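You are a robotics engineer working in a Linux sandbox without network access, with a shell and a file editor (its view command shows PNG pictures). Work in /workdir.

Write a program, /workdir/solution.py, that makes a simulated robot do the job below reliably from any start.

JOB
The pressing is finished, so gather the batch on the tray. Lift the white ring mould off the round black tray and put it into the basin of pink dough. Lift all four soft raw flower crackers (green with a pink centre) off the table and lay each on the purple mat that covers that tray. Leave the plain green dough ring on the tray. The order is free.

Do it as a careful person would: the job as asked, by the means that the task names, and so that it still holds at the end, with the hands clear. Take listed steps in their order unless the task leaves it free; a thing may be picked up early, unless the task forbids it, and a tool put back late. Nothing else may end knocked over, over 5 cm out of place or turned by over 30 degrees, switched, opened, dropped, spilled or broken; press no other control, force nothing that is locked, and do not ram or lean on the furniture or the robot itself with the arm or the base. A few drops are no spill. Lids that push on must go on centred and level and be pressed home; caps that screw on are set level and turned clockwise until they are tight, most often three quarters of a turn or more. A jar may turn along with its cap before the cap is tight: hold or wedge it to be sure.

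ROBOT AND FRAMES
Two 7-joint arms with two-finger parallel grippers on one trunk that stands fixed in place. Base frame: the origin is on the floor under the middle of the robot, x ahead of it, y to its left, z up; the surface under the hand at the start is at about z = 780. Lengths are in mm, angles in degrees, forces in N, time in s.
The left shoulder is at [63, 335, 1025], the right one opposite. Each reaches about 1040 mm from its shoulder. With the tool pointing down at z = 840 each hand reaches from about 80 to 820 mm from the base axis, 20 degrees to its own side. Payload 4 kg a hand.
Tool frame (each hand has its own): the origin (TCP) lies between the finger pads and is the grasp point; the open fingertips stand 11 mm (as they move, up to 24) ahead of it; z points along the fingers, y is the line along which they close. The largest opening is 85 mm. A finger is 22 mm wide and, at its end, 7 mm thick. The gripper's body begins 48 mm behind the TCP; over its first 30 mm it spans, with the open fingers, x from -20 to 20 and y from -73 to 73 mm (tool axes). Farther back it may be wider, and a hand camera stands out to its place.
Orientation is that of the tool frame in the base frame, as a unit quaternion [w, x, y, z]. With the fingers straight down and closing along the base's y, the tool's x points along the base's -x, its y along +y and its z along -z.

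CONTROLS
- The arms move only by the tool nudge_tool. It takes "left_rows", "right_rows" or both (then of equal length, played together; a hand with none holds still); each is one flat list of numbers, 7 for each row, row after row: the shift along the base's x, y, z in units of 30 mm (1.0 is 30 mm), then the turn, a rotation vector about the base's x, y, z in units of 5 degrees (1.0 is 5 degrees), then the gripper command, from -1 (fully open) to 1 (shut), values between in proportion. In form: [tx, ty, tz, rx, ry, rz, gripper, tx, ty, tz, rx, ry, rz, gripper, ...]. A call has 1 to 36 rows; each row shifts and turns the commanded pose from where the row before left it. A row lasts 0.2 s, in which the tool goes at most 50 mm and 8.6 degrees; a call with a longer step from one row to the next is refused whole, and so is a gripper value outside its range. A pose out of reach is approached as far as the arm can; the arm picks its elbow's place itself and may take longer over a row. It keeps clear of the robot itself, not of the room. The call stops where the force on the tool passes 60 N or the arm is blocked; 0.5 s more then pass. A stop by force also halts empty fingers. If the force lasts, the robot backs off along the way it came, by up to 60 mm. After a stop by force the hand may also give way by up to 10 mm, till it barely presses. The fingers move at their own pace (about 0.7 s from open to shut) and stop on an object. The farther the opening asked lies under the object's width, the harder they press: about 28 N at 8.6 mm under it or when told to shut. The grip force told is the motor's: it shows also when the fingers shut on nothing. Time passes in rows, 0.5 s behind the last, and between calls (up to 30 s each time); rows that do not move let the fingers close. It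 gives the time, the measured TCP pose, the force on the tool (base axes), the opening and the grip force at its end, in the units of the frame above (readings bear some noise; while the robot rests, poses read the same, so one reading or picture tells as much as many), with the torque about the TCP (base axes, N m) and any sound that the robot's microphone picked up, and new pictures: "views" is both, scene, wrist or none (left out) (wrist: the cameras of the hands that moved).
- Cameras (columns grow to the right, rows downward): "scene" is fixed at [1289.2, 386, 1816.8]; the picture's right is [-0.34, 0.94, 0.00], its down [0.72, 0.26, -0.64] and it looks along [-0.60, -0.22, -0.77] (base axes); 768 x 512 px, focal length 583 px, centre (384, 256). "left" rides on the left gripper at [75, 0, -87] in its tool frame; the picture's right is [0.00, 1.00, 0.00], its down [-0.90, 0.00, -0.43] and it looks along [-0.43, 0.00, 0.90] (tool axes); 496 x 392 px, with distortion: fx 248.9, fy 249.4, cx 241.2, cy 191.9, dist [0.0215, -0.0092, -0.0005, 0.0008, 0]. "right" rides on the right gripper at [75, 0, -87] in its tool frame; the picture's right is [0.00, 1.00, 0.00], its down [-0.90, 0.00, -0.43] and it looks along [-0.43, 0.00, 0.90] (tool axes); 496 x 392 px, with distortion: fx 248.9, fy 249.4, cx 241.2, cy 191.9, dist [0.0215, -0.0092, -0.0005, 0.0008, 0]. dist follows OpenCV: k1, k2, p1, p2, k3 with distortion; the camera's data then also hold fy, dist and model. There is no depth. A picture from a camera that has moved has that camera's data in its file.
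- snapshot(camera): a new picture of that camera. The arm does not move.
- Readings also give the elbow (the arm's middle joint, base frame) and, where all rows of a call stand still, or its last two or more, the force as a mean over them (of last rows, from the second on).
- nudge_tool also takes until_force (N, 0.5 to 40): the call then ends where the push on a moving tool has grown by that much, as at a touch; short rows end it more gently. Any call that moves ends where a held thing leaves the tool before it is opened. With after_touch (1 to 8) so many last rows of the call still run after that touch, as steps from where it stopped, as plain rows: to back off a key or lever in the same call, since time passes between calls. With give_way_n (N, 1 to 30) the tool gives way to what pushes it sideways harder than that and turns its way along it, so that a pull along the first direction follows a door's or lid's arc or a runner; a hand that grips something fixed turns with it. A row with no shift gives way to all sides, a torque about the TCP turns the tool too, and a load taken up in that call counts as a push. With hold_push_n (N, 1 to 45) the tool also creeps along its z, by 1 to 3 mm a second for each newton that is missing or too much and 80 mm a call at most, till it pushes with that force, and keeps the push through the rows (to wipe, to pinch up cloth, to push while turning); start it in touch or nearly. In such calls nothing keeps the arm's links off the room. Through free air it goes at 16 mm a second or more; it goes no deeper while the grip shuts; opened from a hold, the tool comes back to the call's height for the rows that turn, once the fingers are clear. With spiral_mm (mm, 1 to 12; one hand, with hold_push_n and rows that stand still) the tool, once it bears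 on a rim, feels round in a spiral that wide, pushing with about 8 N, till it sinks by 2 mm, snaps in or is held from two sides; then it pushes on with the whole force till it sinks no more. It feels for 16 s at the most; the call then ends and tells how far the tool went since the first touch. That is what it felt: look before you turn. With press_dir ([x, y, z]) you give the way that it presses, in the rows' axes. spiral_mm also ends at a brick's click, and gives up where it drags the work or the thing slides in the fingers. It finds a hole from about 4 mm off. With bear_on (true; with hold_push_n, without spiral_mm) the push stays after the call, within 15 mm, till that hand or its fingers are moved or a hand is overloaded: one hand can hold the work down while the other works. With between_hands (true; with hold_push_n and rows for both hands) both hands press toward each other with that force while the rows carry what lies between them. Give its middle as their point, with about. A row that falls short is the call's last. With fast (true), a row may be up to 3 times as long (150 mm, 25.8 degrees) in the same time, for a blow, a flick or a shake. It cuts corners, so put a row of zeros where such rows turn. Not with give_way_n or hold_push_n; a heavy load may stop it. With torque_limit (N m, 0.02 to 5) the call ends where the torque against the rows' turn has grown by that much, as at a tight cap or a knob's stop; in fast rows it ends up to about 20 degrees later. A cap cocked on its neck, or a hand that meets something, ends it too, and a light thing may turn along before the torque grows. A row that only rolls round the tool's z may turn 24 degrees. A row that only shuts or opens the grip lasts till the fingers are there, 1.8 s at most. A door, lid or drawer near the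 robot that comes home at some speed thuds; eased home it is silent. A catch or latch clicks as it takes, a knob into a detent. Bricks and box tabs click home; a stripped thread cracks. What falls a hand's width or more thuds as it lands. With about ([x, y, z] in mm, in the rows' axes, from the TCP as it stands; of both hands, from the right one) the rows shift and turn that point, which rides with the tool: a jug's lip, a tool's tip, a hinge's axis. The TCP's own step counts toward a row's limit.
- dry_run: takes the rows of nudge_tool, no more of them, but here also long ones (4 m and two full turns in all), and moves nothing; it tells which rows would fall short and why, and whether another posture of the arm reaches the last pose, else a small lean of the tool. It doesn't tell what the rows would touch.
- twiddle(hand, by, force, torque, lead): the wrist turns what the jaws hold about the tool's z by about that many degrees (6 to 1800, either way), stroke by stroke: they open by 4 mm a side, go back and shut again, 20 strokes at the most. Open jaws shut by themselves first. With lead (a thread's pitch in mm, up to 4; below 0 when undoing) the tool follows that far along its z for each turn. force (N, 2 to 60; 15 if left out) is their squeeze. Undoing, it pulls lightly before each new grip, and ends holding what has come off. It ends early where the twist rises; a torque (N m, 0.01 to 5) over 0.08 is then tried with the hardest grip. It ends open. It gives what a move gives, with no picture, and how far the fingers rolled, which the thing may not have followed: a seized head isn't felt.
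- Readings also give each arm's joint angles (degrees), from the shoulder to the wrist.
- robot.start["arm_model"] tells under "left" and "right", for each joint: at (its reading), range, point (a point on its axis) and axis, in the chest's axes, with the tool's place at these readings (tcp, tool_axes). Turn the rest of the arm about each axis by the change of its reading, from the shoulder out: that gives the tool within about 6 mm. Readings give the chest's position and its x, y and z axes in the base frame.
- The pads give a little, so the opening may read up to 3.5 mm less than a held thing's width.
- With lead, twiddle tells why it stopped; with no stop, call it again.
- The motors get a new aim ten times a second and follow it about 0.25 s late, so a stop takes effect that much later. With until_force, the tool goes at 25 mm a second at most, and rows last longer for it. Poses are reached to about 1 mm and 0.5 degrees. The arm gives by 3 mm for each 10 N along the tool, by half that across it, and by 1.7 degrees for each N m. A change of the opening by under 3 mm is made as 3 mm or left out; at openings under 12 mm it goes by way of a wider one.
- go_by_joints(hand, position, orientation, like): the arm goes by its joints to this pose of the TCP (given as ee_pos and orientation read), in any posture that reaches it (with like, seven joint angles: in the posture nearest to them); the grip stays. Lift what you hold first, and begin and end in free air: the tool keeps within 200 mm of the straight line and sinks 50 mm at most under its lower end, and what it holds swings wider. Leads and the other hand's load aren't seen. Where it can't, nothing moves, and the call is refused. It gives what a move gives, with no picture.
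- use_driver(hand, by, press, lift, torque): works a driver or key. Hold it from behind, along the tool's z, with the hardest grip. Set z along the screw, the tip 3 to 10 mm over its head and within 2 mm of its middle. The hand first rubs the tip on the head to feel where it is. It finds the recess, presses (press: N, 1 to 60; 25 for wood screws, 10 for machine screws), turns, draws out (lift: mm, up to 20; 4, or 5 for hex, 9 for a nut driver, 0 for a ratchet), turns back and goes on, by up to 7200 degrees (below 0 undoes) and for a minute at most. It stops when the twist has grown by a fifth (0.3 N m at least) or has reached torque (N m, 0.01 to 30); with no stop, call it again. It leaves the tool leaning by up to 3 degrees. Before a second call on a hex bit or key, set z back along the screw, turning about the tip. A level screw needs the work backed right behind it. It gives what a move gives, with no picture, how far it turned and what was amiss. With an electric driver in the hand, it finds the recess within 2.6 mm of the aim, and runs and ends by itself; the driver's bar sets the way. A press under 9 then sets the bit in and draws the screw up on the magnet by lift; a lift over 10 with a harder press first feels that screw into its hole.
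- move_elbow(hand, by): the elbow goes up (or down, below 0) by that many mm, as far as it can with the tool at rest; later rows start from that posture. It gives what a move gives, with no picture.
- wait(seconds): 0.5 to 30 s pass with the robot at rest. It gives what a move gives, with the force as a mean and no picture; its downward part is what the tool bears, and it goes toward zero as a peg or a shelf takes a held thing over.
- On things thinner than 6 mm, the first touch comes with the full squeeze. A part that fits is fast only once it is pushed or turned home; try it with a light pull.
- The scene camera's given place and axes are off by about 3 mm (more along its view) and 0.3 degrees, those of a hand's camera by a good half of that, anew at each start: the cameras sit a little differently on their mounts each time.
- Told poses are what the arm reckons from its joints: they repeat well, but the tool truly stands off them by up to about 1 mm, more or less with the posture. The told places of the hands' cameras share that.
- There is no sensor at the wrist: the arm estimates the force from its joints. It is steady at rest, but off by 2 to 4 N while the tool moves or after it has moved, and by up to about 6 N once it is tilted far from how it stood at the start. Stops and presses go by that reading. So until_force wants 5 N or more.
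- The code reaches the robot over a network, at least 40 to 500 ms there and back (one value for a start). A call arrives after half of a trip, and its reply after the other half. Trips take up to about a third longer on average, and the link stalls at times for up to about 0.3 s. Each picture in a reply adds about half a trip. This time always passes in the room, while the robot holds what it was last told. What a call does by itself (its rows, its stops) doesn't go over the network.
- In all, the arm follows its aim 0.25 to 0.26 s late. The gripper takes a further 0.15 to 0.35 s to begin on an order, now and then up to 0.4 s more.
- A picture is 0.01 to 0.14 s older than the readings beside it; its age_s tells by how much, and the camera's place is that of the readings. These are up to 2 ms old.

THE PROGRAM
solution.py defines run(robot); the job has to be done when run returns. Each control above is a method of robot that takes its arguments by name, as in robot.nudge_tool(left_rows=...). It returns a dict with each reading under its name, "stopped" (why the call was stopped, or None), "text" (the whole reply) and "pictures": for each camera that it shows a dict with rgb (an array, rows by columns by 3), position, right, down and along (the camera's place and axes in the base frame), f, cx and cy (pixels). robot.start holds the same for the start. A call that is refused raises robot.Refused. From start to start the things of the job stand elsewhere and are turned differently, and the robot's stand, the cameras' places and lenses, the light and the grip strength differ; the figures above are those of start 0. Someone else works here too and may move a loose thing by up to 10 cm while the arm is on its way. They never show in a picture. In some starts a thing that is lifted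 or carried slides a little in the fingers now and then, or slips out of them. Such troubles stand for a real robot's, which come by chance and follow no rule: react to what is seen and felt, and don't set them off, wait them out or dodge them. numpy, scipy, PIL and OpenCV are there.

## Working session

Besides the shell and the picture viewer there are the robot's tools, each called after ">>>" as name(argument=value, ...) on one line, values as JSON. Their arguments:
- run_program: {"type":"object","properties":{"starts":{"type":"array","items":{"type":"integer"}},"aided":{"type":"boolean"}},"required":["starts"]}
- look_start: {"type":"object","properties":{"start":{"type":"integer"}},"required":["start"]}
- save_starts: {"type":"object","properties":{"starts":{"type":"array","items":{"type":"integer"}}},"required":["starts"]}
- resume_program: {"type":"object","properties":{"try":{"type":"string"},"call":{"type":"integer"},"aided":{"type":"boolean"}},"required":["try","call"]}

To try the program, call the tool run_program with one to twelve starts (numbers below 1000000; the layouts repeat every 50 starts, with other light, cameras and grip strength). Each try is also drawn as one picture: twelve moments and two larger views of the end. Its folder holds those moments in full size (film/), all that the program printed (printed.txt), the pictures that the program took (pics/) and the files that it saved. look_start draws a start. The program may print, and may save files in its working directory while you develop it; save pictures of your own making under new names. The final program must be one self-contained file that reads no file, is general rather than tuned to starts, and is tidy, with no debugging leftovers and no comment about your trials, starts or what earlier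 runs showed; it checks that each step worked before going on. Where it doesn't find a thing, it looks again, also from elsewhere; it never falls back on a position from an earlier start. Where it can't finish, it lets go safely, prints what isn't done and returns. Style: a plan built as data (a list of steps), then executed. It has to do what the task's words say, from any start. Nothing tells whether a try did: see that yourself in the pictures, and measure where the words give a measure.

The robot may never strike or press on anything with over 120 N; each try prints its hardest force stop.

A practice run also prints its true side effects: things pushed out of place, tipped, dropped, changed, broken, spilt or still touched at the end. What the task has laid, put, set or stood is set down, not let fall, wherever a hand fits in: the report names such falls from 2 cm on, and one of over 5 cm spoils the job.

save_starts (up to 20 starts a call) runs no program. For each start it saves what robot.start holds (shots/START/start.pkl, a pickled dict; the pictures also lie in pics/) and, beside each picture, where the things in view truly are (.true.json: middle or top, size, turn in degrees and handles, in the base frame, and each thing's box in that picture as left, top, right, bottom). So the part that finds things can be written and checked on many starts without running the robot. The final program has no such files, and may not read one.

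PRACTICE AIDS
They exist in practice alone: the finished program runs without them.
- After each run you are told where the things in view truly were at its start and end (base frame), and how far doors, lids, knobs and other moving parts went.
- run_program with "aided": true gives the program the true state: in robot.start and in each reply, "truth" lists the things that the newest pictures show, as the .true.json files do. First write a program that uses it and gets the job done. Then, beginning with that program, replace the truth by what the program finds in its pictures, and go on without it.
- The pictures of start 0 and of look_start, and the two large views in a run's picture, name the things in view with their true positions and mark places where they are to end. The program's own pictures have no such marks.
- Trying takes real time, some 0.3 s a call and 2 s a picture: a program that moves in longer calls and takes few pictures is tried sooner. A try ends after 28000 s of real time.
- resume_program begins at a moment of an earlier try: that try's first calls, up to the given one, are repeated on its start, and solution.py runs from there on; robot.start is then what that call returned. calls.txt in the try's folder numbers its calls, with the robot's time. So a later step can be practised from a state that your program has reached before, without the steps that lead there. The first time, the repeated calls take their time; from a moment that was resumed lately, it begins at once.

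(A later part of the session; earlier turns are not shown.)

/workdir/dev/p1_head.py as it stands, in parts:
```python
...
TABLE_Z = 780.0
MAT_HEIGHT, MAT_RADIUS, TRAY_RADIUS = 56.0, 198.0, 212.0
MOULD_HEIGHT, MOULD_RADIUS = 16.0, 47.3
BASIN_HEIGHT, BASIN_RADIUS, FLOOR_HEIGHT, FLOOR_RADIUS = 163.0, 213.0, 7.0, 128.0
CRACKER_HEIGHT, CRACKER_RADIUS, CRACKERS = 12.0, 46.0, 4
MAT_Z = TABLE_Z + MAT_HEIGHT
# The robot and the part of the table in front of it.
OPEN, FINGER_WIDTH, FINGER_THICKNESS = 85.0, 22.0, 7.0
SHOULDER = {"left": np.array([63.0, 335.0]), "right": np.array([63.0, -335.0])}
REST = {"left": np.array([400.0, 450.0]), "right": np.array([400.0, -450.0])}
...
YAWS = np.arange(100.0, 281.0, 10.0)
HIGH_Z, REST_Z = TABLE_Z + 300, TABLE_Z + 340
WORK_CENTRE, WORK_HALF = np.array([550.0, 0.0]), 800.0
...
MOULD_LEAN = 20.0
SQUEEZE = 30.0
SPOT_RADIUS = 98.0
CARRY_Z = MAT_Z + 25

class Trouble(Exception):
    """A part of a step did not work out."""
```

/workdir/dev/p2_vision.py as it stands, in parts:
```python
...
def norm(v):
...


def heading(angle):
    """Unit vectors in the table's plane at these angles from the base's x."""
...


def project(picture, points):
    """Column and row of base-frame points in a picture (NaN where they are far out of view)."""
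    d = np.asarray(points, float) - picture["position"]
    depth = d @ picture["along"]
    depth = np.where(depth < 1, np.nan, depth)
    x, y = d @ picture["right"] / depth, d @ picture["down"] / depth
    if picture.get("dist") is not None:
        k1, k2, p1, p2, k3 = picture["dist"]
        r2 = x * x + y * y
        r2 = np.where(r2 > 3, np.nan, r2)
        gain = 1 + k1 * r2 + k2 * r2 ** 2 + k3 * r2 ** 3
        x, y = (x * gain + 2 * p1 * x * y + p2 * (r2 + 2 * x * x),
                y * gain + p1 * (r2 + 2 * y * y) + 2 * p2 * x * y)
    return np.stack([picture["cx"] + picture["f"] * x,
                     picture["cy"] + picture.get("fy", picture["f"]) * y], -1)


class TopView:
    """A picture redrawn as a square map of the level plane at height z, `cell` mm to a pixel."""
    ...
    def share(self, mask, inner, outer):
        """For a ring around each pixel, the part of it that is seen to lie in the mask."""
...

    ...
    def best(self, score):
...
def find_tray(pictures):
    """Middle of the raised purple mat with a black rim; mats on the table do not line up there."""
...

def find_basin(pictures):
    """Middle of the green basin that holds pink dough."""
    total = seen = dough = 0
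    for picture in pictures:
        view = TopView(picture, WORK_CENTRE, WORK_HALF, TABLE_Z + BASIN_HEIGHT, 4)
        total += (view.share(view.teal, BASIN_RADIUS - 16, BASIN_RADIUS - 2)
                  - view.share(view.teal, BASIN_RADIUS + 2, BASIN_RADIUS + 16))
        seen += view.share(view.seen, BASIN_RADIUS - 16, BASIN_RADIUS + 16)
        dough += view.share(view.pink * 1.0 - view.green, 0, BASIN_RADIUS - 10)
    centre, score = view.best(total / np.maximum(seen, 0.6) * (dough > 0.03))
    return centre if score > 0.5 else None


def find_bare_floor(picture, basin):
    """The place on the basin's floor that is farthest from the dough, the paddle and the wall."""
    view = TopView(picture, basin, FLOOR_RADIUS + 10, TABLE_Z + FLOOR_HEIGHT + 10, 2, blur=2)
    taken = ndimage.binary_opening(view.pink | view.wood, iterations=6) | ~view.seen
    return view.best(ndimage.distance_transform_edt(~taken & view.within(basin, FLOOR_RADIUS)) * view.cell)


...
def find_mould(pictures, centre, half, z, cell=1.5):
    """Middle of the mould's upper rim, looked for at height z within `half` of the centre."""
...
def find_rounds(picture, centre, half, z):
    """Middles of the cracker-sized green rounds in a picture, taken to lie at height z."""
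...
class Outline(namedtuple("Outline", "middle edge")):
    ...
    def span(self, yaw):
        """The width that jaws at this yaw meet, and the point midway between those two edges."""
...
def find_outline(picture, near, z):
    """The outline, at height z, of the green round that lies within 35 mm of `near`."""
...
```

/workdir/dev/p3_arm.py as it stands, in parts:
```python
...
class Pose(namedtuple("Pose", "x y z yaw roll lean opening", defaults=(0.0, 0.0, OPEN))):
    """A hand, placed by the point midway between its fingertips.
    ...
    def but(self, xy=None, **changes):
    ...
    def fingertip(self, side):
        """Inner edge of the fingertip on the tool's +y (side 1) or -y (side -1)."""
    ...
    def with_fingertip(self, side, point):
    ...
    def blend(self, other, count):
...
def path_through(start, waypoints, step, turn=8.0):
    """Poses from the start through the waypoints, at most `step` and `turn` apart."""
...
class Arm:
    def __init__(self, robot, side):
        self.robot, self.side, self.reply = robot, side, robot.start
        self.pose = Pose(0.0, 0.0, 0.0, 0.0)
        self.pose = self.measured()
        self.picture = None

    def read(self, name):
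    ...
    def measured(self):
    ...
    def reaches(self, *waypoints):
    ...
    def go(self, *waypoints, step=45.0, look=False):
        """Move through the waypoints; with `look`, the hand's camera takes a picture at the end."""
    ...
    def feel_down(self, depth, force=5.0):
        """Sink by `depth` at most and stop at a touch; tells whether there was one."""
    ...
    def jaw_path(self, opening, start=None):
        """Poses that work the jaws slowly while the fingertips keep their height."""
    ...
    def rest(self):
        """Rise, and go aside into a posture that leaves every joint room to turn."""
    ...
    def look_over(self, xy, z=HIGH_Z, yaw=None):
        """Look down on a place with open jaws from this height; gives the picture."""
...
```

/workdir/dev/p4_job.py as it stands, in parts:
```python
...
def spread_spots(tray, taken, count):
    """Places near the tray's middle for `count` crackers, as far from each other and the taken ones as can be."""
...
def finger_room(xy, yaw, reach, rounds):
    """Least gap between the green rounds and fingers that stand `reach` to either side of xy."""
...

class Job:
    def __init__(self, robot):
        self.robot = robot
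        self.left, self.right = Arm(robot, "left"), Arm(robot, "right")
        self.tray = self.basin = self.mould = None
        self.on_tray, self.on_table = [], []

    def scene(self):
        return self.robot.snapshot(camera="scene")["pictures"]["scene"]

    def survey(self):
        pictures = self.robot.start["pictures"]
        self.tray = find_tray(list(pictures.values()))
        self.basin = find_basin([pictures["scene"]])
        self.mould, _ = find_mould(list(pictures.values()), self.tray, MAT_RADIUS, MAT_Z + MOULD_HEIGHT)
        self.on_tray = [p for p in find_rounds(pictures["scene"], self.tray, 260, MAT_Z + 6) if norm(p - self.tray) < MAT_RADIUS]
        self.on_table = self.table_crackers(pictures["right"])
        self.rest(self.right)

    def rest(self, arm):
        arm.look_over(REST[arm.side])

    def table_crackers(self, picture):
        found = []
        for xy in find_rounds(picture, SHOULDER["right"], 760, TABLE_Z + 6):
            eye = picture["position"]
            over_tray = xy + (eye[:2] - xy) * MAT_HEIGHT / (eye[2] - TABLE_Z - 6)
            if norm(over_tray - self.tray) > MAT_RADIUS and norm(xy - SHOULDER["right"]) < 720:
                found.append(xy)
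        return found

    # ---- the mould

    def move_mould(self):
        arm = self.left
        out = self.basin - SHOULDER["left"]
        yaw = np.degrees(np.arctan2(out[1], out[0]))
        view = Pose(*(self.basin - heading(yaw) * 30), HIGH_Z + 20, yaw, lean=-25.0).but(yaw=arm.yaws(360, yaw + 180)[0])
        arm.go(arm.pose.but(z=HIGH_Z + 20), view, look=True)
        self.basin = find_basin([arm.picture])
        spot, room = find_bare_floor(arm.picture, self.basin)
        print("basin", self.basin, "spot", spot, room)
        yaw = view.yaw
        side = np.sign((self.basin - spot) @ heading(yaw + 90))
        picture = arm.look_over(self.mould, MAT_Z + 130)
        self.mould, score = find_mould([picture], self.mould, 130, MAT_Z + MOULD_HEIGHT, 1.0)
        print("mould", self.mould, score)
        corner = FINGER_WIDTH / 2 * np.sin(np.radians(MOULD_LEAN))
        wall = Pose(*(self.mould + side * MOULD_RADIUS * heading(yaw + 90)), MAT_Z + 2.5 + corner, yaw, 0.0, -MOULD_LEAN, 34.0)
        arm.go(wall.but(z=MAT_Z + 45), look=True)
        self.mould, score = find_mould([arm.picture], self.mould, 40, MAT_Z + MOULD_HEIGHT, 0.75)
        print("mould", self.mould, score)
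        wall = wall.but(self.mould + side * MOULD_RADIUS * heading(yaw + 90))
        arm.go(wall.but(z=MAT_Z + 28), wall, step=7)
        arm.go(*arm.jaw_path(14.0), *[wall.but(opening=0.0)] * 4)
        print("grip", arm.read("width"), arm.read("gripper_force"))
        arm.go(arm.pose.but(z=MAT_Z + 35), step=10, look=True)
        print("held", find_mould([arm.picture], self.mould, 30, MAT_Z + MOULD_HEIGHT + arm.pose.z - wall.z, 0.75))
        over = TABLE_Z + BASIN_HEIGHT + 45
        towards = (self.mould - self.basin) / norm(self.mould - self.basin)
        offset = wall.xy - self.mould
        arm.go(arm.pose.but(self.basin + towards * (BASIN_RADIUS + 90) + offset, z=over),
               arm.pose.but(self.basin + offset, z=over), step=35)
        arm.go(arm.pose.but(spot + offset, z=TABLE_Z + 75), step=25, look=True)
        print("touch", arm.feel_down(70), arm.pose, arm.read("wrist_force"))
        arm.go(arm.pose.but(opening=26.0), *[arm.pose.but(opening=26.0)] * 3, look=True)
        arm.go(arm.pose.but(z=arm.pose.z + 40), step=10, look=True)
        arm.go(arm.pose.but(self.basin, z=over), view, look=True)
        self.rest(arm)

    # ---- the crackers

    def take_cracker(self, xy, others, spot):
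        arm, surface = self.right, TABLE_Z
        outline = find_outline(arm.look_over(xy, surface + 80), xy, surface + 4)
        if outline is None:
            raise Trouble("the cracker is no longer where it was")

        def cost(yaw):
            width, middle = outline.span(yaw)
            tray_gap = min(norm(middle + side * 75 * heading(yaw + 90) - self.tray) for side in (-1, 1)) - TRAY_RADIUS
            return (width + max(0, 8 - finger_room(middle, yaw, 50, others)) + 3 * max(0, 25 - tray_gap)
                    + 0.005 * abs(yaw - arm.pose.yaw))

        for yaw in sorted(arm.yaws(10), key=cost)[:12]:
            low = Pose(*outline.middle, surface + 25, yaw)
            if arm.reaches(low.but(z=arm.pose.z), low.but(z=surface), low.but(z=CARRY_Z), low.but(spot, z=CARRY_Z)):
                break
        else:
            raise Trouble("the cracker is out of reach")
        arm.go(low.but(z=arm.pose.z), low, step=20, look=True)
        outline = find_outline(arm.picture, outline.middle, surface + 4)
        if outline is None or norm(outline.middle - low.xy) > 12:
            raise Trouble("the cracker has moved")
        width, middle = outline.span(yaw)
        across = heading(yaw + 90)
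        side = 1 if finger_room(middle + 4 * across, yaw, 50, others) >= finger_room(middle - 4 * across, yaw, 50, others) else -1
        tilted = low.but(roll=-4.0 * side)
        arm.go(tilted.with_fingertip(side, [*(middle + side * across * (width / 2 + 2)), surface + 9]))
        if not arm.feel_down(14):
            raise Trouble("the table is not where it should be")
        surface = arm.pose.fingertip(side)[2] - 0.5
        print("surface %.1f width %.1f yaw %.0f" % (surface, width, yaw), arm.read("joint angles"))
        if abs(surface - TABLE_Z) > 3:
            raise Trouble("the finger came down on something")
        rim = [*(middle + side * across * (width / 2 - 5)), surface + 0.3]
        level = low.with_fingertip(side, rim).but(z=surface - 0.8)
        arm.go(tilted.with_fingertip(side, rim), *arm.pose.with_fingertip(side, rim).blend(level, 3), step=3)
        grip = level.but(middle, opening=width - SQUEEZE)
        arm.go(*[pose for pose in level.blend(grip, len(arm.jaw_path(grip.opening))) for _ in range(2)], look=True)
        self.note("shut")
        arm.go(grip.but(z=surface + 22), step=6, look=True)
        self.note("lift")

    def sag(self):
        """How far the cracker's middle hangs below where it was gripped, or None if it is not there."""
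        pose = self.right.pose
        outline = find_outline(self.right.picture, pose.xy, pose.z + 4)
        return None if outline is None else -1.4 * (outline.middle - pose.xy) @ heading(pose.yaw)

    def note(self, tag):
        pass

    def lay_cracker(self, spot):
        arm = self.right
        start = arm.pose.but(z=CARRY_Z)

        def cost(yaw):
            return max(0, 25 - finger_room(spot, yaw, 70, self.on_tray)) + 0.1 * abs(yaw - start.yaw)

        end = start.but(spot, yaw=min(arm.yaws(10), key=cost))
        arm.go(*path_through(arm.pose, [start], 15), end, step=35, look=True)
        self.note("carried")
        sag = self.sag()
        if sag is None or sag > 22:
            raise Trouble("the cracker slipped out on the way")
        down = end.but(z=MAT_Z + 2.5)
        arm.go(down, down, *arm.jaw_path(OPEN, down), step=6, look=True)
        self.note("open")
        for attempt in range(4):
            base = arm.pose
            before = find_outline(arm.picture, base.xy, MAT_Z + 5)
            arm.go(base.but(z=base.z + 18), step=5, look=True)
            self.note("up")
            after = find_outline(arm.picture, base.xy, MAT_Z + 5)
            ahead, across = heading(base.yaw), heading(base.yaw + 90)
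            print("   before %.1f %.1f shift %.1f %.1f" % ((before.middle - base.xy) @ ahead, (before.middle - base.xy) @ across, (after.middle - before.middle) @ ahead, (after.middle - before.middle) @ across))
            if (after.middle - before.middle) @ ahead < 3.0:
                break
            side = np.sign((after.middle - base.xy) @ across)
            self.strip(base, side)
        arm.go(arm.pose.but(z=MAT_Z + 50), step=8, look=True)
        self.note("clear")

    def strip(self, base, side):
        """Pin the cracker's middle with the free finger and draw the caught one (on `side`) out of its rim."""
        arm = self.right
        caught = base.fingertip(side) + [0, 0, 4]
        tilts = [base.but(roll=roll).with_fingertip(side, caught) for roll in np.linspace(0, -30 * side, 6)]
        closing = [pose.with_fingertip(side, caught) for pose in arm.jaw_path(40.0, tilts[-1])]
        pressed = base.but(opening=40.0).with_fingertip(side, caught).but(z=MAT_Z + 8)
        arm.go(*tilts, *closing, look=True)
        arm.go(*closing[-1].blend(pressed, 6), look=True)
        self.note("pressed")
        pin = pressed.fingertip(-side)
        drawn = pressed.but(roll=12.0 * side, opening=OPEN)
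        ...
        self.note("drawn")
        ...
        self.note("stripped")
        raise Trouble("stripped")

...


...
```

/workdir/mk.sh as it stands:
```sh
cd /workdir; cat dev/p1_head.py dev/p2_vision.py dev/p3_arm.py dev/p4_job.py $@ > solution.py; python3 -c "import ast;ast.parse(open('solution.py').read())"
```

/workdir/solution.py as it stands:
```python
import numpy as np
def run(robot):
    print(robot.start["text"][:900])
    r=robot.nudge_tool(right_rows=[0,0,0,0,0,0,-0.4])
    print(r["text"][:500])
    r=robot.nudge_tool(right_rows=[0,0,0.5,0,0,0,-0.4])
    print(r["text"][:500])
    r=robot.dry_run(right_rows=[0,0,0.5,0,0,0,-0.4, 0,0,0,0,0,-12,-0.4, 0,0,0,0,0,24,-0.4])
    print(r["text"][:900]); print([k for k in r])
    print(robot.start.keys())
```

```bash
cd /workdir && cat > /tmp/patch.py <<'EOF'
s = open('dev/p4_job.py').read()
i = s.index('class Job:')
s = s[:i] + '''class Job:
    """What is known of the things, and the moves that handle them."""

    def __init__(self, robot):
        self.robot = robot
        self.left, self.right = Arm(robot, "left"), Arm(robot, "right")
        self.tray = self.basin = self.ring = self.spot = None
        self.mould_in_basin = False
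        self.on_tray, self.laid, self.on_table = [], [], []
        self.setbacks = 0

    # ---- looking

    @property
    def view_yaw(self):
        """The side from which the hands look; it changes with every setback."""
        return (190.0, 130.0, 250.0)[self.setbacks % 3]

    def scene(self):
        return self.robot.snapshot(camera="scene")["pictures"]["scene"]

    def survey(self):
        pictures = [self.scene()]
        if self.setbacks:
            pictures.append(self.right.look_over(WORK_CENTRE - [100, 0], REST_Z, self.view_yaw))
            self.right.rest()
            pictures.append(self.left.look_over(WORK_CENTRE + [0, 330], REST_Z, self.view_yaw))
            self.left.rest()
        else:
            pictures += [self.robot.start["pictures"][side] for side in ("left", "right")]
        self.tray = find_tray(pictures)
        self.basin = next((xy for xy in map(find_basin, pictures) if xy is not None), None)
        if self.tray is None or self.basin is None:
            raise Trouble("the tray or the basin is not to be seen")

    def look_at_tray(self, arm):
        picture = arm.look_over(self.tray, yaw=self.view_yaw)
        tray = find_tray([picture])
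        if tray is None:
            tray = find_tray([picture, self.scene()])
        if tray is None:
            raise Trouble("the tray is not to be seen")
        self.tray = tray
        self.on_tray = [xy for xy in find_rounds(picture, tray, 280, MAT_Z + 6) if norm(xy - tray) < TRAY_RADIUS]
        if not self.on_tray:
            raise Trouble("the green ring is not to be seen")
        ring = min(self.on_tray, key=lambda xy: 0 if self.ring is None else norm(xy - tray - self.ring))
        self.ring = ring - tray
        self.laid = [xy for xy in self.on_tray if xy is not ring and norm(xy - tray) < LAID_RADIUS]
        self.note("tray")
        return picture

    def table_crackers(self, picture):
        found = []
        for xy in find_rounds(picture, SHOULDER["right"], REACH + 60, TABLE_Z + 6):
            eye = picture["position"]
            over_tray = xy + (eye[:2] - xy) * MAT_HEIGHT / (eye[2] - TABLE_Z - 6)
            if norm(over_tray - self.tray) > MAT_RADIUS and norm(xy - SHOULDER["right"]) < REACH:
                found.append(xy)
        return found

    def look_at_table(self):
        """Find the crackers on the table with the hand's camera, led by the scene camera."""
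        guesses = self.on_table or self.table_crackers(self.scene()) or [REST["right"]]
        for place in [np.mean(guesses, 0)] + guesses + [(self.tray + REST["right"]) / 2]:
            self.on_table = self.table_crackers(self.right.look_over(place, yaw=self.view_yaw))
            if self.on_table:
                return

    def look_into_basin(self):
        """Find the basin anew, a free spot in it, and whether the mould is there."""
        arm = self.left
        out = self.basin - SHOULDER["left"]
        view = Pose(*(self.basin - 30 * out / norm(out)), REST_Z - 20, bearing(out) + 180, lean=-25.0)
        arm.go(arm.pose.but(z=max(arm.pose.z, OVER_RIM_Z)), view, look=True)
        basin = find_basin(arm.picture)
        if basin is None:
            raise Trouble("the basin is not to be seen")
        self.basin = basin
        self.spot, room = find_bare_floor(arm.picture, basin)
        scores = [find_mould([arm.picture], basin, FLOOR_RADIUS, TABLE_Z + height)[1] for height in (25, 40, 55, 70)]
        self.mould_in_basin = max(scores) > 0.4
        self.note("basin", room, np.round(scores, 2))

    def note(self, *tags):
        pass

    # ---- the mould

    def locate_mould(self):
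        """The mould's middle and the height of what it lies on: the mat or else the table."""
        pictures = [self.look_at_tray(self.left), self.scene()]
        for surface, centre, half in (MAT_Z, self.tray, MAT_RADIUS), (TABLE_Z, (self.tray + self.basin) / 2, 550):
            for picture in pictures:
                xy, score = find_mould([picture], centre, half, surface + MOULD_HEIGHT)
                self.note("mould?", xy, score)
                if score > 0.35:
                    return xy, surface
        raise Trouble("the mould is not to be seen")

    def mould_near(self, xy, half, surface):
        xy, score = find_mould([self.left.picture], xy, half, surface + MOULD_HEIGHT, 1.0)
        self.note("mould", xy, score)
        if score < 0.45:
            raise Trouble("the mould is no longer where it was")
        return xy

    def check_mould_held(self):
        self.note("width", self.left.read("width"))
        if not 2.0 < self.left.read("width") < 10.0:
            raise Trouble("the mould is not between the fingers")

    def take_mould(self, side, basin_yaw):
        """Pinch the mould's wall on this side of the hand, and lift it."""
        arm = self.left
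        xy, surface = self.locate_mould()
        arm.look_over(xy, surface + 130)
        xy = self.mould_near(xy, 130, surface)
        low = surface + 2.5 + FINGER_WIDTH / 2 * np.sin(np.radians(MOULD_LEAN))

        def grip_at(xy, yaw):
            return Pose(*(xy + side * MOULD_RADIUS * heading(yaw + 90)), low, yaw, 0.0, -MOULD_LEAN, 34.0)

        def cost(yaw):
            finger = xy + side * (MOULD_RADIUS + 24) * heading(yaw + 90)
            room = min([norm(finger - other) - CRACKER_RADIUS for other in self.on_tray]
                       + [abs(norm(finger - self.tray) - TRAY_RADIUS) - 30 if surface < MAT_Z else 99])
            return max(0, 25 - room) + 0.02 * abs(yaw - basin_yaw)

        for yaw in sorted(YAWS, key=cost)[:8]:
            if arm.reaches(grip_at(xy, yaw).but(z=arm.pose.z), grip_at(xy, yaw)):
                break
        else:
            raise Trouble("the mould is out of reach")
        arm.go(grip_at(xy, yaw).but(z=arm.pose.z - 40), grip_at(xy, yaw).but(z=low + 28), step=30, look=True)
        grip = grip_at(self.mould_near(xy, 30, surface), yaw)
        arm.go(grip.but(z=low + 22))
        if arm.feel_down(22, force=8.0) and arm.pose.z > low + 5:
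            raise Trouble("a finger came down on something")
        arm.load = "mould"
        arm.go(*arm.jaw_path(14.0), *[arm.pose.but(opening=0.0)] * 4)
        self.check_mould_held()
        arm.go(arm.pose.but(z=MAT_Z + 35), step=12)
        self.check_mould_held()

    def set_down_mould(self):
        arm = self.left
        if arm.read("width") > 2.0 and not arm.feel_down(arm.pose.z - TABLE_Z):
            raise Trouble("the mould found nothing to rest on")
        self.note("touch", arm.pose.z, arm.read("wrist_force"), arm.read("width"))
        arm.go(*[arm.pose.but(opening=26.0)] * 4)
        arm.load = None
        arm.go(arm.pose.but(z=arm.pose.z + 40), step=10)

    def move_mould(self):
        arm = self.left
        self.look_into_basin()
        if self.mould_in_basin:
            return
        yaw = arm.pose.yaw
        side = 1 if (self.basin - self.spot) @ heading(yaw + 90) > 0 else -1
        self.take_mould(side, yaw)
        offset = side * MOULD_RADIUS * heading(yaw + 90)
        towards = (arm.pose.xy - self.basin) / norm(arm.pose.xy - self.basin)
        outside = arm.pose.but(self.basin + towards * (BASIN_RADIUS + 110), z=OVER_RIM_Z, yaw=yaw)
        over = outside.but(self.basin + offset)
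        arm.go(outside, over, step=35, look=True)
        self.check_mould_held()
        basin = find_basin(arm.picture)
        self.note("over", basin)
        if basin is not None and norm(basin - self.basin) > 25:
            self.spot, self.basin = self.spot + basin - self.basin, basin
            arm.go(over.but(basin + offset))
        arm.go(over.but(self.spot + offset, z=TABLE_Z + 75), step=25)
        self.check_mould_held()
        self.set_down_mould()
        arm.go(arm.pose.but(self.basin, z=OVER_RIM_Z))
        self.look_into_basin()
        arm.rest()

    # ---- the crackers

    def outline_near(self, xy, z):
        outline = find_outline(self.right.picture, xy, z)
        if outline is None:
            raise Trouble("the cracker is no longer where it was")
        return outline

    def take_cracker(self, xy, surface, others):
        """Squeeze the cracker's rim from two sides with the fingertips on the surface."""
        arm = self.right
        arm.look_over(xy, surface + 80)
        outline = self.outline_near(xy, surface + 4)

        def cost(yaw):
            width, middle = outline.span(yaw)
            rim_gap = min(abs(norm(middle + side * reach * heading(yaw + 90) - self.tray) - TRAY_RADIUS)
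                          for side in (-1, 1) for reach in (45, 75))
            return (width + max(0, 8 - finger_room(middle, yaw, 50, others)) + 3 * max(0, 25 - rim_gap)
                    + 0.005 * abs(yaw - arm.pose.yaw))

        for yaw in sorted(YAWS, key=cost)[:8]:
            low = Pose(*outline.middle, surface + 25, yaw)
            if arm.reaches(low.but(z=arm.pose.z), low.but(z=surface)):
                break
        else:
            raise Trouble("the cracker is out of reach")
        arm.go(low.but(z=arm.pose.z), low, step=20, look=True)
        width, middle = self.outline_near(outline.middle, surface + 4).span(yaw)
        across = heading(yaw + 90)
        side = max((1, -1), key=lambda side: finger_room(middle + 4 * side * across, yaw, 50, others))
        tilted = low.but(roll=-4.0 * side)
        arm.go(tilted.with_fingertip(side, [*(middle + side * across * (width / 2 + 2)), surface + 9]))
        touched = arm.feel_down(14)
        felt = arm.pose.fingertip(side)[2] - 0.5
        self.note("felt", side, felt, width, yaw, arm.read("joint angles"))
        if not touched or abs(felt - surface) > 3:
            raise Trouble("the finger did not come down on the bare surface")
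        rim = [*(middle + side * across * (width / 2 - 5)), felt + 0.3]
        level = low.with_fingertip(side, rim).but(z=felt - (0.8 if surface < MAT_Z else -0.3))
        grip = level.but(middle, opening=width - SQUEEZE)
        arm.load = "cracker"
        arm.go(tilted.with_fingertip(side, rim), *tilted.with_fingertip(side, rim).blend(level, 3), step=3)
        arm.go(*level.blend(grip, len(arm.jaw_path(grip.opening))), look=True)
        self.note("shut")

    def cracker_in_hand(self):
        """Where the cracker's middle is seen in the hand, along and across the jaws."""
        pose = self.right.pose
        outline = find_outline(self.right.picture, pose.xy, pose.z + 4)
        if outline is None:
            return np.array([99.0, 99.0])
        return heading([pose.yaw, pose.yaw + 90]) @ (outline.middle - pose.xy)

    def carry_cracker(self, spot):
        arm = self.right
        gripped = self.cracker_in_hand()
        lifted = arm.pose.but(z=CARRY_Z)
        yaw = min(YAWS, key=lambda yaw: max(0, 25 - finger_room(spot, yaw, 70, self.on_tray)) + 0.1 * abs(yaw - lifted.yaw))
        for path in ([*path_through(arm.pose, [arm.pose.but(z=arm.pose.z + 14)], 7), *path_through(arm.pose.but(z=arm.pose.z + 14), [lifted], 20)],
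                     [lifted.but(spot, yaw=yaw)]):
            arm.go(*path, step=35, look=True)
            self.note("carried", np.round(self.cracker_in_hand() - gripped, 1))
            if norm(self.cracker_in_hand() - gripped) > 18:
                raise Trouble("the cracker slipped")

    def set_down_cracker(self, surface):
        """Lower the cracker, open, and free the finger that the raw dough clings to."""
        arm = self.right
        down = arm.pose.but(z=surface + 2.5)
        arm.go(down, down, *arm.jaw_path(OPEN, down), step=8, look=True)
        self.note("open")
        outline = find_outline(arm.picture, arm.pose.xy, surface + 5)
        for _ in range(4):
            if outline is None:
                break
            self.strip(outline.middle, surface)
            outline = self.clinging(outline.middle, surface)
        else:
            if outline is not None:
                raise Trouble("the cracker will not come off the finger")
        arm.load = None

    def strip(self, middle, surface):
        """Hold the cracker's middle down with the free finger and draw the caught one out of its rim."""
        arm = self.right
        across = (middle - arm.pose.xy) @ heading(arm.pose.yaw + 90)
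        side = 1 if across > 0 else -1
        opening = np.clip(OPEN / 2 - abs(across), 24.0, 40.0)
        self.note("strip", across, opening)
        caught = np.array([*arm.pose.fingertip(side)[:2], surface + 7.5])
        level = arm.pose.with_fingertip(side, caught)
        tilted = level.but(roll=-30.0 * side)
        pressed = level.but(opening=opening).with_fingertip(side, caught)
        swing = [*level.blend(tilted, 5), *arm.jaw_path(opening, tilted), *tilted.but(opening=opening).blend(pressed, 6)]
        arm.go(*[pose.with_fingertip(side, caught) for pose in swing], step=12, look=True)
        self.note("pressed")
        drawn = pressed.but(roll=12.0 * side, opening=OPEN)
        arm.go(*[pose.with_fingertip(-side, pressed.fingertip(-side)) for pose in pressed.blend(drawn, 12)], look=True)
        self.note("drawn")

    def clinging(self, middle, surface):
        """Raise the hand by stages; gives the cracker's outline if it comes along, else None."""
        arm = self.right
        near = (middle + arm.pose.xy) / 2
        arm.go(arm.pose.but(z=arm.pose.z + 6), arm.pose.but(z=surface + 22, roll=0.0), step=6, look=True)
        before = find_outline(arm.picture, near, surface + 5)
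        arm.go(arm.pose.but(z=surface + 48), step=7, look=True)
        after = find_outline(arm.picture, near, surface + 5)
        self.note("raised", None if before is None or after is None else np.round([norm(after.middle - before.middle), norm(before.middle - middle)], 1))
        if before is None or after is not None and norm(after.middle - before.middle) < 4:
            return None
        arm.go(arm.pose.but(z=surface + 8), step=7, look=True)
        return find_outline(arm.picture, before.middle, surface + 5)

    def move_cracker(self):
        self.look_at_table()
        strays = [xy for xy in self.on_tray if norm(xy - self.tray) >= LAID_RADIUS and norm(xy - self.tray - self.ring) > 1]
        if not self.on_table + strays:
            self.look_at_tray(self.right)
            raise Trouble("no further cracker is to be seen")
        xy = min(self.on_table or strays, key=lambda xy: norm(xy - self.tray))
        others = [other for other in self.on_table or self.on_tray if other is not xy]
        self.on_tray = [other for other in self.on_tray if other is not xy]
        spots = spread_spots(self.tray, self.on_tray, CRACKERS - len(self.laid))
        self.take_cracker(xy, TABLE_Z if self.on_table else MAT_Z, others)
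        self.carry_cracker(max(spots, key=lambda spot: norm(spot - xy)))
        self.set_down_cracker(MAT_Z)
        self.look_at_tray(self.right)

    # ---- the hands

    def rest_arms(self):
        self.left.rest()
        self.right.rest()

    def arms_at_rest(self):
        return all(norm(arm.pose.xy - REST[arm.side]) < 10 and arm.pose.yaw == 180 and not arm.load
                   for arm in (self.left, self.right))

    def let_go(self):
        """After a setback: set down what is still held where it is, and clear the view."""
        self.setbacks += 1
        if self.left.load:
            self.set_down_mould()
        if self.right.load:
            self.right.go(self.right.pose.but(opening=OPEN), look=True)
            self.right.load = None
            self.note("let go")
        self.rest_arms()
        if self.tray is not None:
            self.look_at_tray(self.right)
            self.right.rest()


# ---------------------------------------------------------------- the plan

Step = namedtuple("Step", "goal action check")


def make_plan(job):
    return [
        Step("the arms are ready", job.rest_arms, job.arms_at_rest),
        Step("the tray and the basin are found", job.survey, lambda: job.tray is not None and job.basin is not None),
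        Step("the mould lies in the basin", job.move_mould, lambda: job.mould_in_basin),
        *[Step(f"cracker {count} lies on the mat", job.move_cracker, lambda count=count: len(job.laid) >= count)
          for count in range(1, CRACKERS + 1)],
        Step("the hands are clear", job.rest_arms, job.arms_at_rest),
    ]


def run(robot):
    job = Job(robot)
    for step in make_plan(job):
        for _ in range(TRIES):
            try:
                step.action()
            except (Trouble, robot.Refused) as trouble:
                print(f"{step.goal}: {trouble}")
                job.let_go()
            if step.check():
                break
        else:
            print("Not done:", step.goal)
'''
open('dev/p4_job.py','w').write(s)
s = open('dev/p3_arm.py').read()
s = s.replace('self.picture = None\n', 'self.picture = self.load = None\n')
open('dev/p3_arm.py','w').write(s)
s = open('dev/p1_head.py').read()
s = s.replace('SPOT_RADIUS = 98.0\n', 'SPOT_RADIUS, LAID_RADIUS = 98.0, 125.0\nOVER_RIM_Z = TABLE_Z + BASIN_HEIGHT + 55\nTRIES = 4\n').replace('OPEN, FINGER_WIDTH, FINGER_THICKNESS = 85.0, 22.0, 7.0', 'OPEN, FINGER_WIDTH, REACH = 85.0, 22.0, 720.0')
open('dev/p1_head.py','w').write(s)
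s = open('dev/p2_vision.py').read()
i = s.index('def find_basin'); j = s.index('def find_bare_floor')
s = s[:i] + '''def find_basin(picture):
    """Middle of the green basin that holds pink dough."""
    view = TopView(picture, WORK_CENTRE, WORK_HALF, TABLE_Z + BASIN_HEIGHT, 4)
    rim = (view.share(view.teal, BASIN_RADIUS - 16, BASIN_RADIUS - 2)
           - view.share(view.teal, BASIN_RADIUS + 2, BASIN_RADIUS + 16))
    seen = view.share(view.seen, BASIN_RADIUS - 16, BASIN_RADIUS + 16)
    dough = view.share(view.pink * 1.0 - view.green, 0, BASIN_RADIUS - 10)
    centre, score = view.best(rim / np.maximum(seen, 0.6) * (dough > 0.03))
    return centre if score > 0.5 else None


''' + s[j:]
s = s.replace('def project(', '''def bearing(v):
    return float(np.degrees(np.arctan2(v[1], v[0])))


def project(''')
open('dev/p2_vision.py','w').write(s)
EOF
python3 /tmp/patch.py
cat > dev/p9_dev.py <<'EOF'


import builtins, random
_LOG = open("log.txt", "w")
np.set_printoptions(precision=1, suppress=True)
def print(*a, **k):
    builtins.print(*a, file=_LOG, flush=True)
def _fmt(x):
    return "%.2f" % x if isinstance(x, float) else str(x)
def _note(self, tag, *more):
    arm = max((self.left, self.right), key=lambda a: a.reply["time_s"])
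    truth = arm.reply.get("truth", [])
    m = arm.measured()
    s = "  %-8s t %.0f " % (tag, arm.reply["time_s"]) + " ".join(map(_fmt, more))
    def tr(name): return [t for t in truth if t["name"] == name]
    if tag == "tray":
        s += " %s laid %d on %s" % (self.tray, len(self.laid), np.round(np.array(self.on_tray) - self.tray).tolist())
        if tr("round footed tray"): s += " | err %s" % (self.tray - tr("round footed tray")[0]["centre"][:2])
    elif tag == "basin":
        s += " %s spot %s in %s" % (self.basin, self.spot - self.basin, self.mould_in_basin)
        if tr("ring mould"): s += " | mould %s" % tr("ring mould")[0]["centre"]
    elif tag in ("mould", "mould?", "touch", "width", "over"):
        if tr("ring mould"): s += " | mould %s" % tr("ring mould")[0]["centre"]
    elif tag != "felt":
        s += " ; w %.1f gf %.1f Fz %.1f tipz %.1f" % (arm.read("width"), arm.read("gripper_force"), arm.read("wrist_force")[2], m.z)
        T = tr("raw flower cracker")
        if T:
            t = min(T, key=lambda t: norm(np.array(t["centre"]) - np.array(m[:3]))); d = np.array(t["centre"][:2]) - m.xy
            s += " | z %.0f top %.0f rel %.1f d %.0f %.0f" % (t["centre"][2], t["top_z"], t["centre"][2] - m.z, d @ heading(m.yaw), d @ heading(m.yaw + 90))
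    print(s)
Job.note = _note
_take = Job.take_cracker
def _take2(self, *a):
    global SQUEEZE
    SQUEEZE = random.SystemRandom().choice([25.0, 30.0])
    print("CRACKER sq", SQUEEZE)
    return _take(self, *a)
Job.take_cracker = _take2
EOF
sh mk.sh dev/p9_dev.py
```

```text
(no output)
```

>>> run_program(starts=[3,4], aided=true)

```text
start 3: the program crashed; ended at 84 s after 42 calls; force stops 0; side effects: mat was pushed out of place; picture: runs/013_start3/film.png
truly, at the start (base frame, mm): ring mould middle [394.0, -36.0, 842.0], turned -111.0 degrees; pink dough basin middle [784.0, 500.0, 863.0], turned -90.0 degrees; raw flower cracker middle [352.0, -285.0, 784.0]; round tray top top [449.0, 58.0, 832.0], turned -90.0 degrees; raw flower cracker middle [361.0, -399.0, 784.0]; raw flower cracker middle [485.0, -256.0, 785.0]; raw flower cracker middle [500.0, -399.0, 784.0]; net mat middle [440.0, 53.0, 835.0], its own corners [[300.0, 193.0, 835.0], [302.0, -85.0, 835.0], [560.0, -101.0, 835.0], [579.0, 191.0, 835.0]], 100% lying open; net mat middle [448.0, 58.0, 834.0], its own corners [[318.0, 207.0, 834.0], [296.0, -74.0, 834.0], [578.0, -92.0, 834.0], [583.0, 204.0, 834.0]], 100% lying open; net mat middle [453.0, 62.0, 833.0], its own corners [[311.0, 208.0, 833.0], [320.0, -94.0, 833.0], [595.0, -84.0, 833.0], [585.0, 216.0, 833.0]], 100% lying open; round footed tray middle [449.0, 58.0, 806.0], turned -90.0 degrees; green dough ring middle [436.0, 192.0, 839.0]
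truly, at the end (base frame, mm): ring mould middle [861.0, 546.0, 805.0], turned -116.0 degrees; pink dough basin middle [784.0, 500.0, 863.0], turned -90.0 degrees; raw flower cracker middle [352.0, -285.0, 784.0]; round tray top top [449.0, 58.0, 832.0], turned -90.0 degrees; raw flower cracker middle [361.0, -399.0, 784.0]; raw flower cracker middle [421.0, -262.0, 785.0]; raw flower cracker middle [500.0, -399.0, 784.0]; net mat middle [447.0, 56.0, 834.0], its own corners [[318.0, 205.0, 834.0], [295.0, -76.0, 834.0], [577.0, -95.0, 834.0], [582.0, 202.0, 834.0]], 100% lying open; net mat middle [452.0, 60.0, 833.0], its own corners [[310.0, 206.0, 833.0], [319.0, -96.0, 833.0], [595.0, -86.0, 833.0], [584.0, 214.0, 833.0]], 100% lying open; round footed tray middle [449.0, 58.0, 806.0], turned -90.0 degrees; pink dough plunger middle [392.0, 459.0, 815.0], turned 16.0 degrees; pink dough press middle [388.0, 472.0, 813.0], turned 16.0 degrees; green dough paddle middle [366.0, 676.0, 932.0], turned 121.0 degrees; pink dough paddle middle [652.0, 487.0, 893.0], turned 29.0 degrees; packing strap offcut middle [562.0, 386.0, 780.0], its own corners [[465.0, 369.0, 780.0], [459.0, 352.0, 780.0], [664.0, 405.0, 780.0], [660.0, 419.0, 780.0]], 100% lying open; green dough ring middle [476.0, 274.0, 785.0]
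Traceback (most recent call last):
  File "solution.py", line 770, in run
    step.action()
    ~~~~~~~~~~~^^
  File "solution.py", line 720, in move_cracker
    self.carry_cracker(max(spots, key=lambda spot: norm(spot - xy)))
    ~~~~~~~~~~~~~~~~~~^^^^^^^^^^^^^^^^^^^^^^^^^^^^^^^^^^^^^^^^^^^^^^
  File "solution.py", line 658, in carry_cracker
    raise Trouble("the cracker slipped")
<run_path>.Trouble: the cracker slipped

During handling of the above exception, another exception occurred:

Traceback (most recent call last):
  File "solution.py", line 773, in run
    job.let_go()
    ~~~~~~~~~~^^
  File "solution.py", line 745, in let_go
    self.look_at_tray(self.right)
    ~~~~~~~~~~~~~~~~~^^^^^^^^^^^^
  File "solution.py", line 455, in look_at_tray
    raise Trouble("the tray is not to be seen")
<run_path>.Trouble: the tray is not to be seen

start 4: the program ran to its end; ended at 416 s after 314 calls; force stops 0; side effects: none; picture: runs/013_start4/film.png
truly, at the start (base frame, mm): ring mould middle [244.0, 35.0, 842.0], turned 169.0 degrees; pink dough basin middle [684.0, 500.0, 863.0], turned -90.0 degrees; raw flower cracker middle [252.0, -285.0, 784.0]; round tray top top [349.0, 58.0, 832.0], turned -90.0 degrees; raw flower cracker middle [261.0, -399.0, 784.0]; raw flower cracker middle [385.0, -256.0, 785.0]; raw flower cracker middle [400.0, -399.0, 784.0]; net mat middle [348.0, 58.0, 834.0], its own corners [[218.0, 207.0, 834.0], [196.0, -74.0, 834.0], [478.0, -92.0, 834.0], [483.0, 204.0, 834.0]], 100% lying open; net mat middle [353.0, 62.0, 833.0], its own corners [[211.0, 208.0, 833.0], [220.0, -94.0, 833.0], [495.0, -84.0, 833.0], [485.0, 216.0, 833.0]], 100% lying open; net mat middle [340.0, 53.0, 835.0], its own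 corners [[200.0, 193.0, 835.0], [202.0, -85.0, 835.0], [462.0, -101.0, 835.0], [479.0, 192.0, 835.0]], 100% lying open; round footed tray middle [349.0, 58.0, 806.0], turned -90.0 degrees; green dough ring middle [336.0, 192.0, 839.0]
truly, at the end (base frame, mm): ring mould middle [745.0, 543.0, 793.0], turned 167.0 degrees; pink dough basin middle [684.0, 500.0, 863.0], turned -90.0 degrees; raw flower cracker middle [252.0, -285.0, 784.0]; round tray top top [349.0, 58.0, 832.0], turned -90.0 degrees; raw flower cracker middle [261.0, -399.0, 784.0]; raw flower cracker middle [374.0, -312.0, 786.0]; raw flower cracker middle [400.0, -399.0, 784.0]; pink dough paddle middle [553.0, 487.0, 893.0], turned 30.0 degrees; pink dough plunger middle [292.0, 459.0, 815.0], turned 16.0 degrees; pink dough press middle [288.0, 472.0, 813.0], turned 16.0 degrees; green dough paddle middle [266.0, 676.0, 932.0], turned 121.0 degrees; bamboo stick middle [399.0, 451.0, 782.0], turned -86.0 degrees; packing strap offcut middle [462.0, 386.0, 780.0], its own corners [[365.0, 369.0, 780.0], [359.0, 352.0, 780.0], [564.0, 405.0, 780.0], [560.0, 419.0, 780.0]], 100% lying open; pink dough middle [624.0, 484.0, 806.0]; green dough ring middle [332.0, 188.0, 839.0]; green dough middle [386.0, 761.0, 844.0]
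```

```bash
cd /workdir; cat runs/013*/log.txt
```

```text
  basin    t 17 51.88 [0.2 0.2 0.2 0.2] [782. 504.] spot [62. 44.] in False | mould [394.0, -36.0, 842.0]
  tray     t 20  [450.  60.] laid 0 on [[-4.0, 126.0]] | err [1. 2.]
  mould?   t 20 [397.5 -33. ] 0.99 | mould [394.0, -36.0, 842.0]
  mould    t 23 [397.5 -35. ] 0.94 | mould [394.0, -36.0, 842.0]
  mould    t 25 [396.5 -36. ] 0.72 | mould [394.0, -36.0, 842.0]
  width    t 31 4.40 | mould [394.0, -38.0, 844.0]
  width    t 32 4.40 | mould [394.0, -38.0, 872.0]
  width    t 37 4.40 | mould [781.0, 502.0, 999.0]
  over     t 37 None | mould [781.0, 502.0, 999.0]
  width    t 39 4.40 | mould [843.0, 546.0, 857.0]
  touch    t 44 794.68 [0.6, -1.1, 1.6] 4.40 | mould [842.0, 546.0, 796.0]
  basin    t 52 21.26 [0.4 0.4 0.5 0.4] [782. 500.] spot [80. 72.] in True | mould [861.0, 546.0, 805.0]
CRACKER sq 25.0
  felt     t 65 -1 780.29 91.15 130.00 [18.4, 38.3, 10.7, 105.5, -7.3, 40.3, -54.2]
  shut     t 69  ; w 66.5 gf 1.9 Fz 2.7 tipz 780.6 | z 785 top 793 rel 4.4 d -2 -3
  carried  t 71 [38.2 -4.9] ; w 66.0 gf 0.2 Fz -2.2 tipz 860.6 | z 854 top 883 rel -6.6 d 2 -4
cracker 1 lies on the mat: the cracker slipped
  let go   t 72  ; w 85.2 gf 0.1 Fz 0.1 tipz 859.9 | z 786 top 792 rel -73.9 d 35 46
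  basin    t 16 53.74 [0.2 0.2 0.2 0.2] [686. 500.] spot [60. 44.] in False | mould [244.0, 35.0, 842.0]
  tray     t 20  [338.  56.] laid 0 on [[6.0, 128.0]] | err [-11.  -2.]
  mould?   t 20 [242.   33.5] 1.00 | mould [244.0, 35.0, 842.0]
  mould    t 23 [244.   32.5] 0.97 | mould [244.0, 35.0, 842.0]
  mould    t 25 [244.   32.5] 0.80 | mould [244.0, 35.0, 842.0]
  width    t 32 4.80 | mould [242.0, 31.0, 844.0]
  width    t 33 4.80 | mould [243.0, 31.0, 872.0]
  width    t 38 4.80 | mould [685.0, 498.0, 1000.0]
  over     t 38 None | mould [685.0, 498.0, 1000.0]
  width    t 40 4.80 | mould [745.0, 543.0, 857.0]
  touch    t 45 792.09 [1.7, 0.0, 2.8] 4.80 | mould [745.0, 543.0, 794.0]
  basin    t 52 50.48 [1.  0.6 0.4 0.4] [678. 496.] spot [64. 44.] in True | mould [745.0, 543.0, 793.0]
CRACKER sq 25.0
  felt     t 66 1 778.68 86.33 260.00 [-4.7, 32.8, -21.2, 123.9, 20.6, 29.9, 48.1]
  shut     t 70  ; w 61.9 gf 1.4 Fz 7.1 tipz 779.0 | z 785 top 793 rel 6.0 d -4 3
  carried  t 72 [109.7  99.7] ; w 61.6 gf 0.8 Fz -1.0 tipz 860.9 | z 863 top 876 rel 2.1 d -5 4
cracker 1 lies on the mat: the cracker slipped
  let go   t 74  ; w 85.1 gf 0.1 Fz -0.4 tipz 860.3 | z 837 top 865 rel -23.3 d -7 25
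  tray     t 84  [342.  56.] laid 0 on [[-4.0, 122.0]] | err [-7. -2.]
CRACKER sq 25.0
cracker 1 lies on the mat: the cracker is out of reach
  tray     t 109  [346.  56.] laid 0 on [[-4.0, 122.0]] | err [-3. -2.]
CRACKER sq 25.0
cracker 1 lies on the mat: the cracker is out of reach
  tray     t 130  [342.  56.] laid 0 on [[-2.0, 122.0]] | err [-7. -2.]
CRACKER sq 30.0
cracker 1 lies on the mat: the cracker is out of reach
  tray     t 149  [342.  56.] laid 0 on [[-4.0, 122.0]] | err [-7. -2.]
Not done: cracker 1 lies on the mat
CRACKER sq 25.0
cracker 2 lies on the mat: the cracker is out of reach
  tray     t 174  [346.  56.] laid 0 on [[-6.0, 122.0]] | err [-3. -2.]
CRACKER sq 25.0
cracker 2 lies on the mat: the cracker is out of reach
  tray     t 194  [342.  56.] laid 0 on [[-2.0, 122.0]] | err [-7. -2.]
CRACKER sq 25.0
cracker 2 lies on the mat: the cracker is out of reach
  tray     t 213  [342.  56.] laid 0 on [[-4.0, 124.0]] | err [-7. -2.]
CRACKER sq 30.0
cracker 2 lies on the mat: the cracker is out of reach
  tray     t 238  [346.  56.] laid 0 on [[-4.0, 122.0]] | err [-3. -2.]
Not done: cracker 2 lies on the mat
CRACKER sq 30.0
cracker 3 lies on the mat: the cracker is out of reach
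  tray     t 259  [342.  56.] laid 0 on [[-2.0, 122.0]] | err [-7. -2.]
CRACKER sq 30.0
cracker 3 lies on the mat: the cracker is out of reach
  tray     t 278  [342.  56.] laid 0 on [[-4.0, 122.0]] | err [-7. -2.]
CRACKER sq 25.0
cracker 3 lies on the mat: the cracker is out of reach
  tray     t 303  [346.  56.] laid 0 on [[-4.0, 122.0]] | err [-3. -2.]
CRACKER sq 25.0
cracker 3 lies on the mat: the cracker is out of reach
  tray     t 324  [342.  56.] laid 0 on [[-2.0, 122.0]] | err [-7. -2.]
Not done: cracker 3 lies on the mat
CRACKER sq 25.0
cracker 4 lies on the mat: the cracker is out of reach
  tray     t 343  [342.  56.] laid 0 on [[-2.0, 122.0]] | err [-7. -2.]
CRACKER sq 25.0
cracker 4 lies on the mat: the cracker is out of reach
  tray     t 368  [346.  56.] laid 0 on [[-6.0, 122.0]] | err [-3. -2.]
CRACKER sq 25.0
cracker 4 lies on the mat: the cracker is out of reach
  tray     t 388  [342.  56.] laid 0 on [[-2.0, 122.0]] | err [-7. -2.]
CRACKER sq 25.0
cracker 4 lies on the mat: the cracker is out of reach
  tray     t 408  [342.  56.] laid 0 on [[-4.0, 120.0]] | err [-7. -2.]
Not done: cracker 4 lies on the mat
```

```bash
cd /workdir && ls runs/013_start3/pics/*.png | xargs -n1 basename | tr '\n' ' '; echo; ls runs/013_start4/pics/*.png | xargs -n1 basename | head -30 | tr '\n' ' '; grep -v dry runs/013_start3/calls.txt | tr '\n' ';'
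```

```text
000_left.png 000_right.png 000_scene.png 005_scene.png 006_left.png 008_left.png 010_scene.png 012_left.png 014_left.png 021_left.png 030_left.png 032_scene.png 034_right.png 036_right.png 039_right.png 044_right.png 045_right.png 047_right.png 053_right.png 055_scene.png 
000_left.png 000_right.png 000_scene.png 005_scene.png 006_left.png 008_left.png 010_scene.png 012_left.png 014_left.png 021_left.png 030_left.png 032_scene.png 034_right.png 036_right.png 039_right.png 044_right.png 045_right.png 047_right.png 053_right.png 057_right.png 059_right.png 074_right.png 078_right.png 080_right.png 095_right.png 099_right.png 101_right.png 115_right.png 119_right.png 121_right.png 1 6.8 s go_by_joints;2 13.8 s go_by_joints;3 14.0 s snapshot;4 16.7 s nudge_tool;6 20.4 s nudge_tool;7 20.7 s snapshot;9 22.8 s nudge_tool;11 24.8 s nudge_tool;12 25.8 s nudge_tool;13 28.0 s nudge_tool;14 31.1 s nudge_tool;15 32.3 s nudge_tool;16 37.1 s nudge_tool;17 39.3 s nudge_tool;18 44.4 s nudge_tool;19 46.3 s nudge_tool;20 47.8 s nudge_tool;21 50.0 s nudge_tool;22 51.6 s nudge_tool;23 54.5 s go_by_joints;24 54.6 s snapshot;26 56.9 s nudge_tool;28 59.5 s nudge_tool;30 62.6 s nudge_tool;31 63.6 s nudge_tool;32 65.4 s nudge_tool;33 67.3 s nudge_tool;34 68.7 s nudge_tool;35 70.7 s nudge_tool;36 72.2 s nudge_tool;37 73.9 s go_by_joints;38 75.8 s nudge_tool;39 80.5 s go_by_joints;41 84.0 s nudge_tool;42 84.3 s snapshot;xargs: basename: terminated by signal 13
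```

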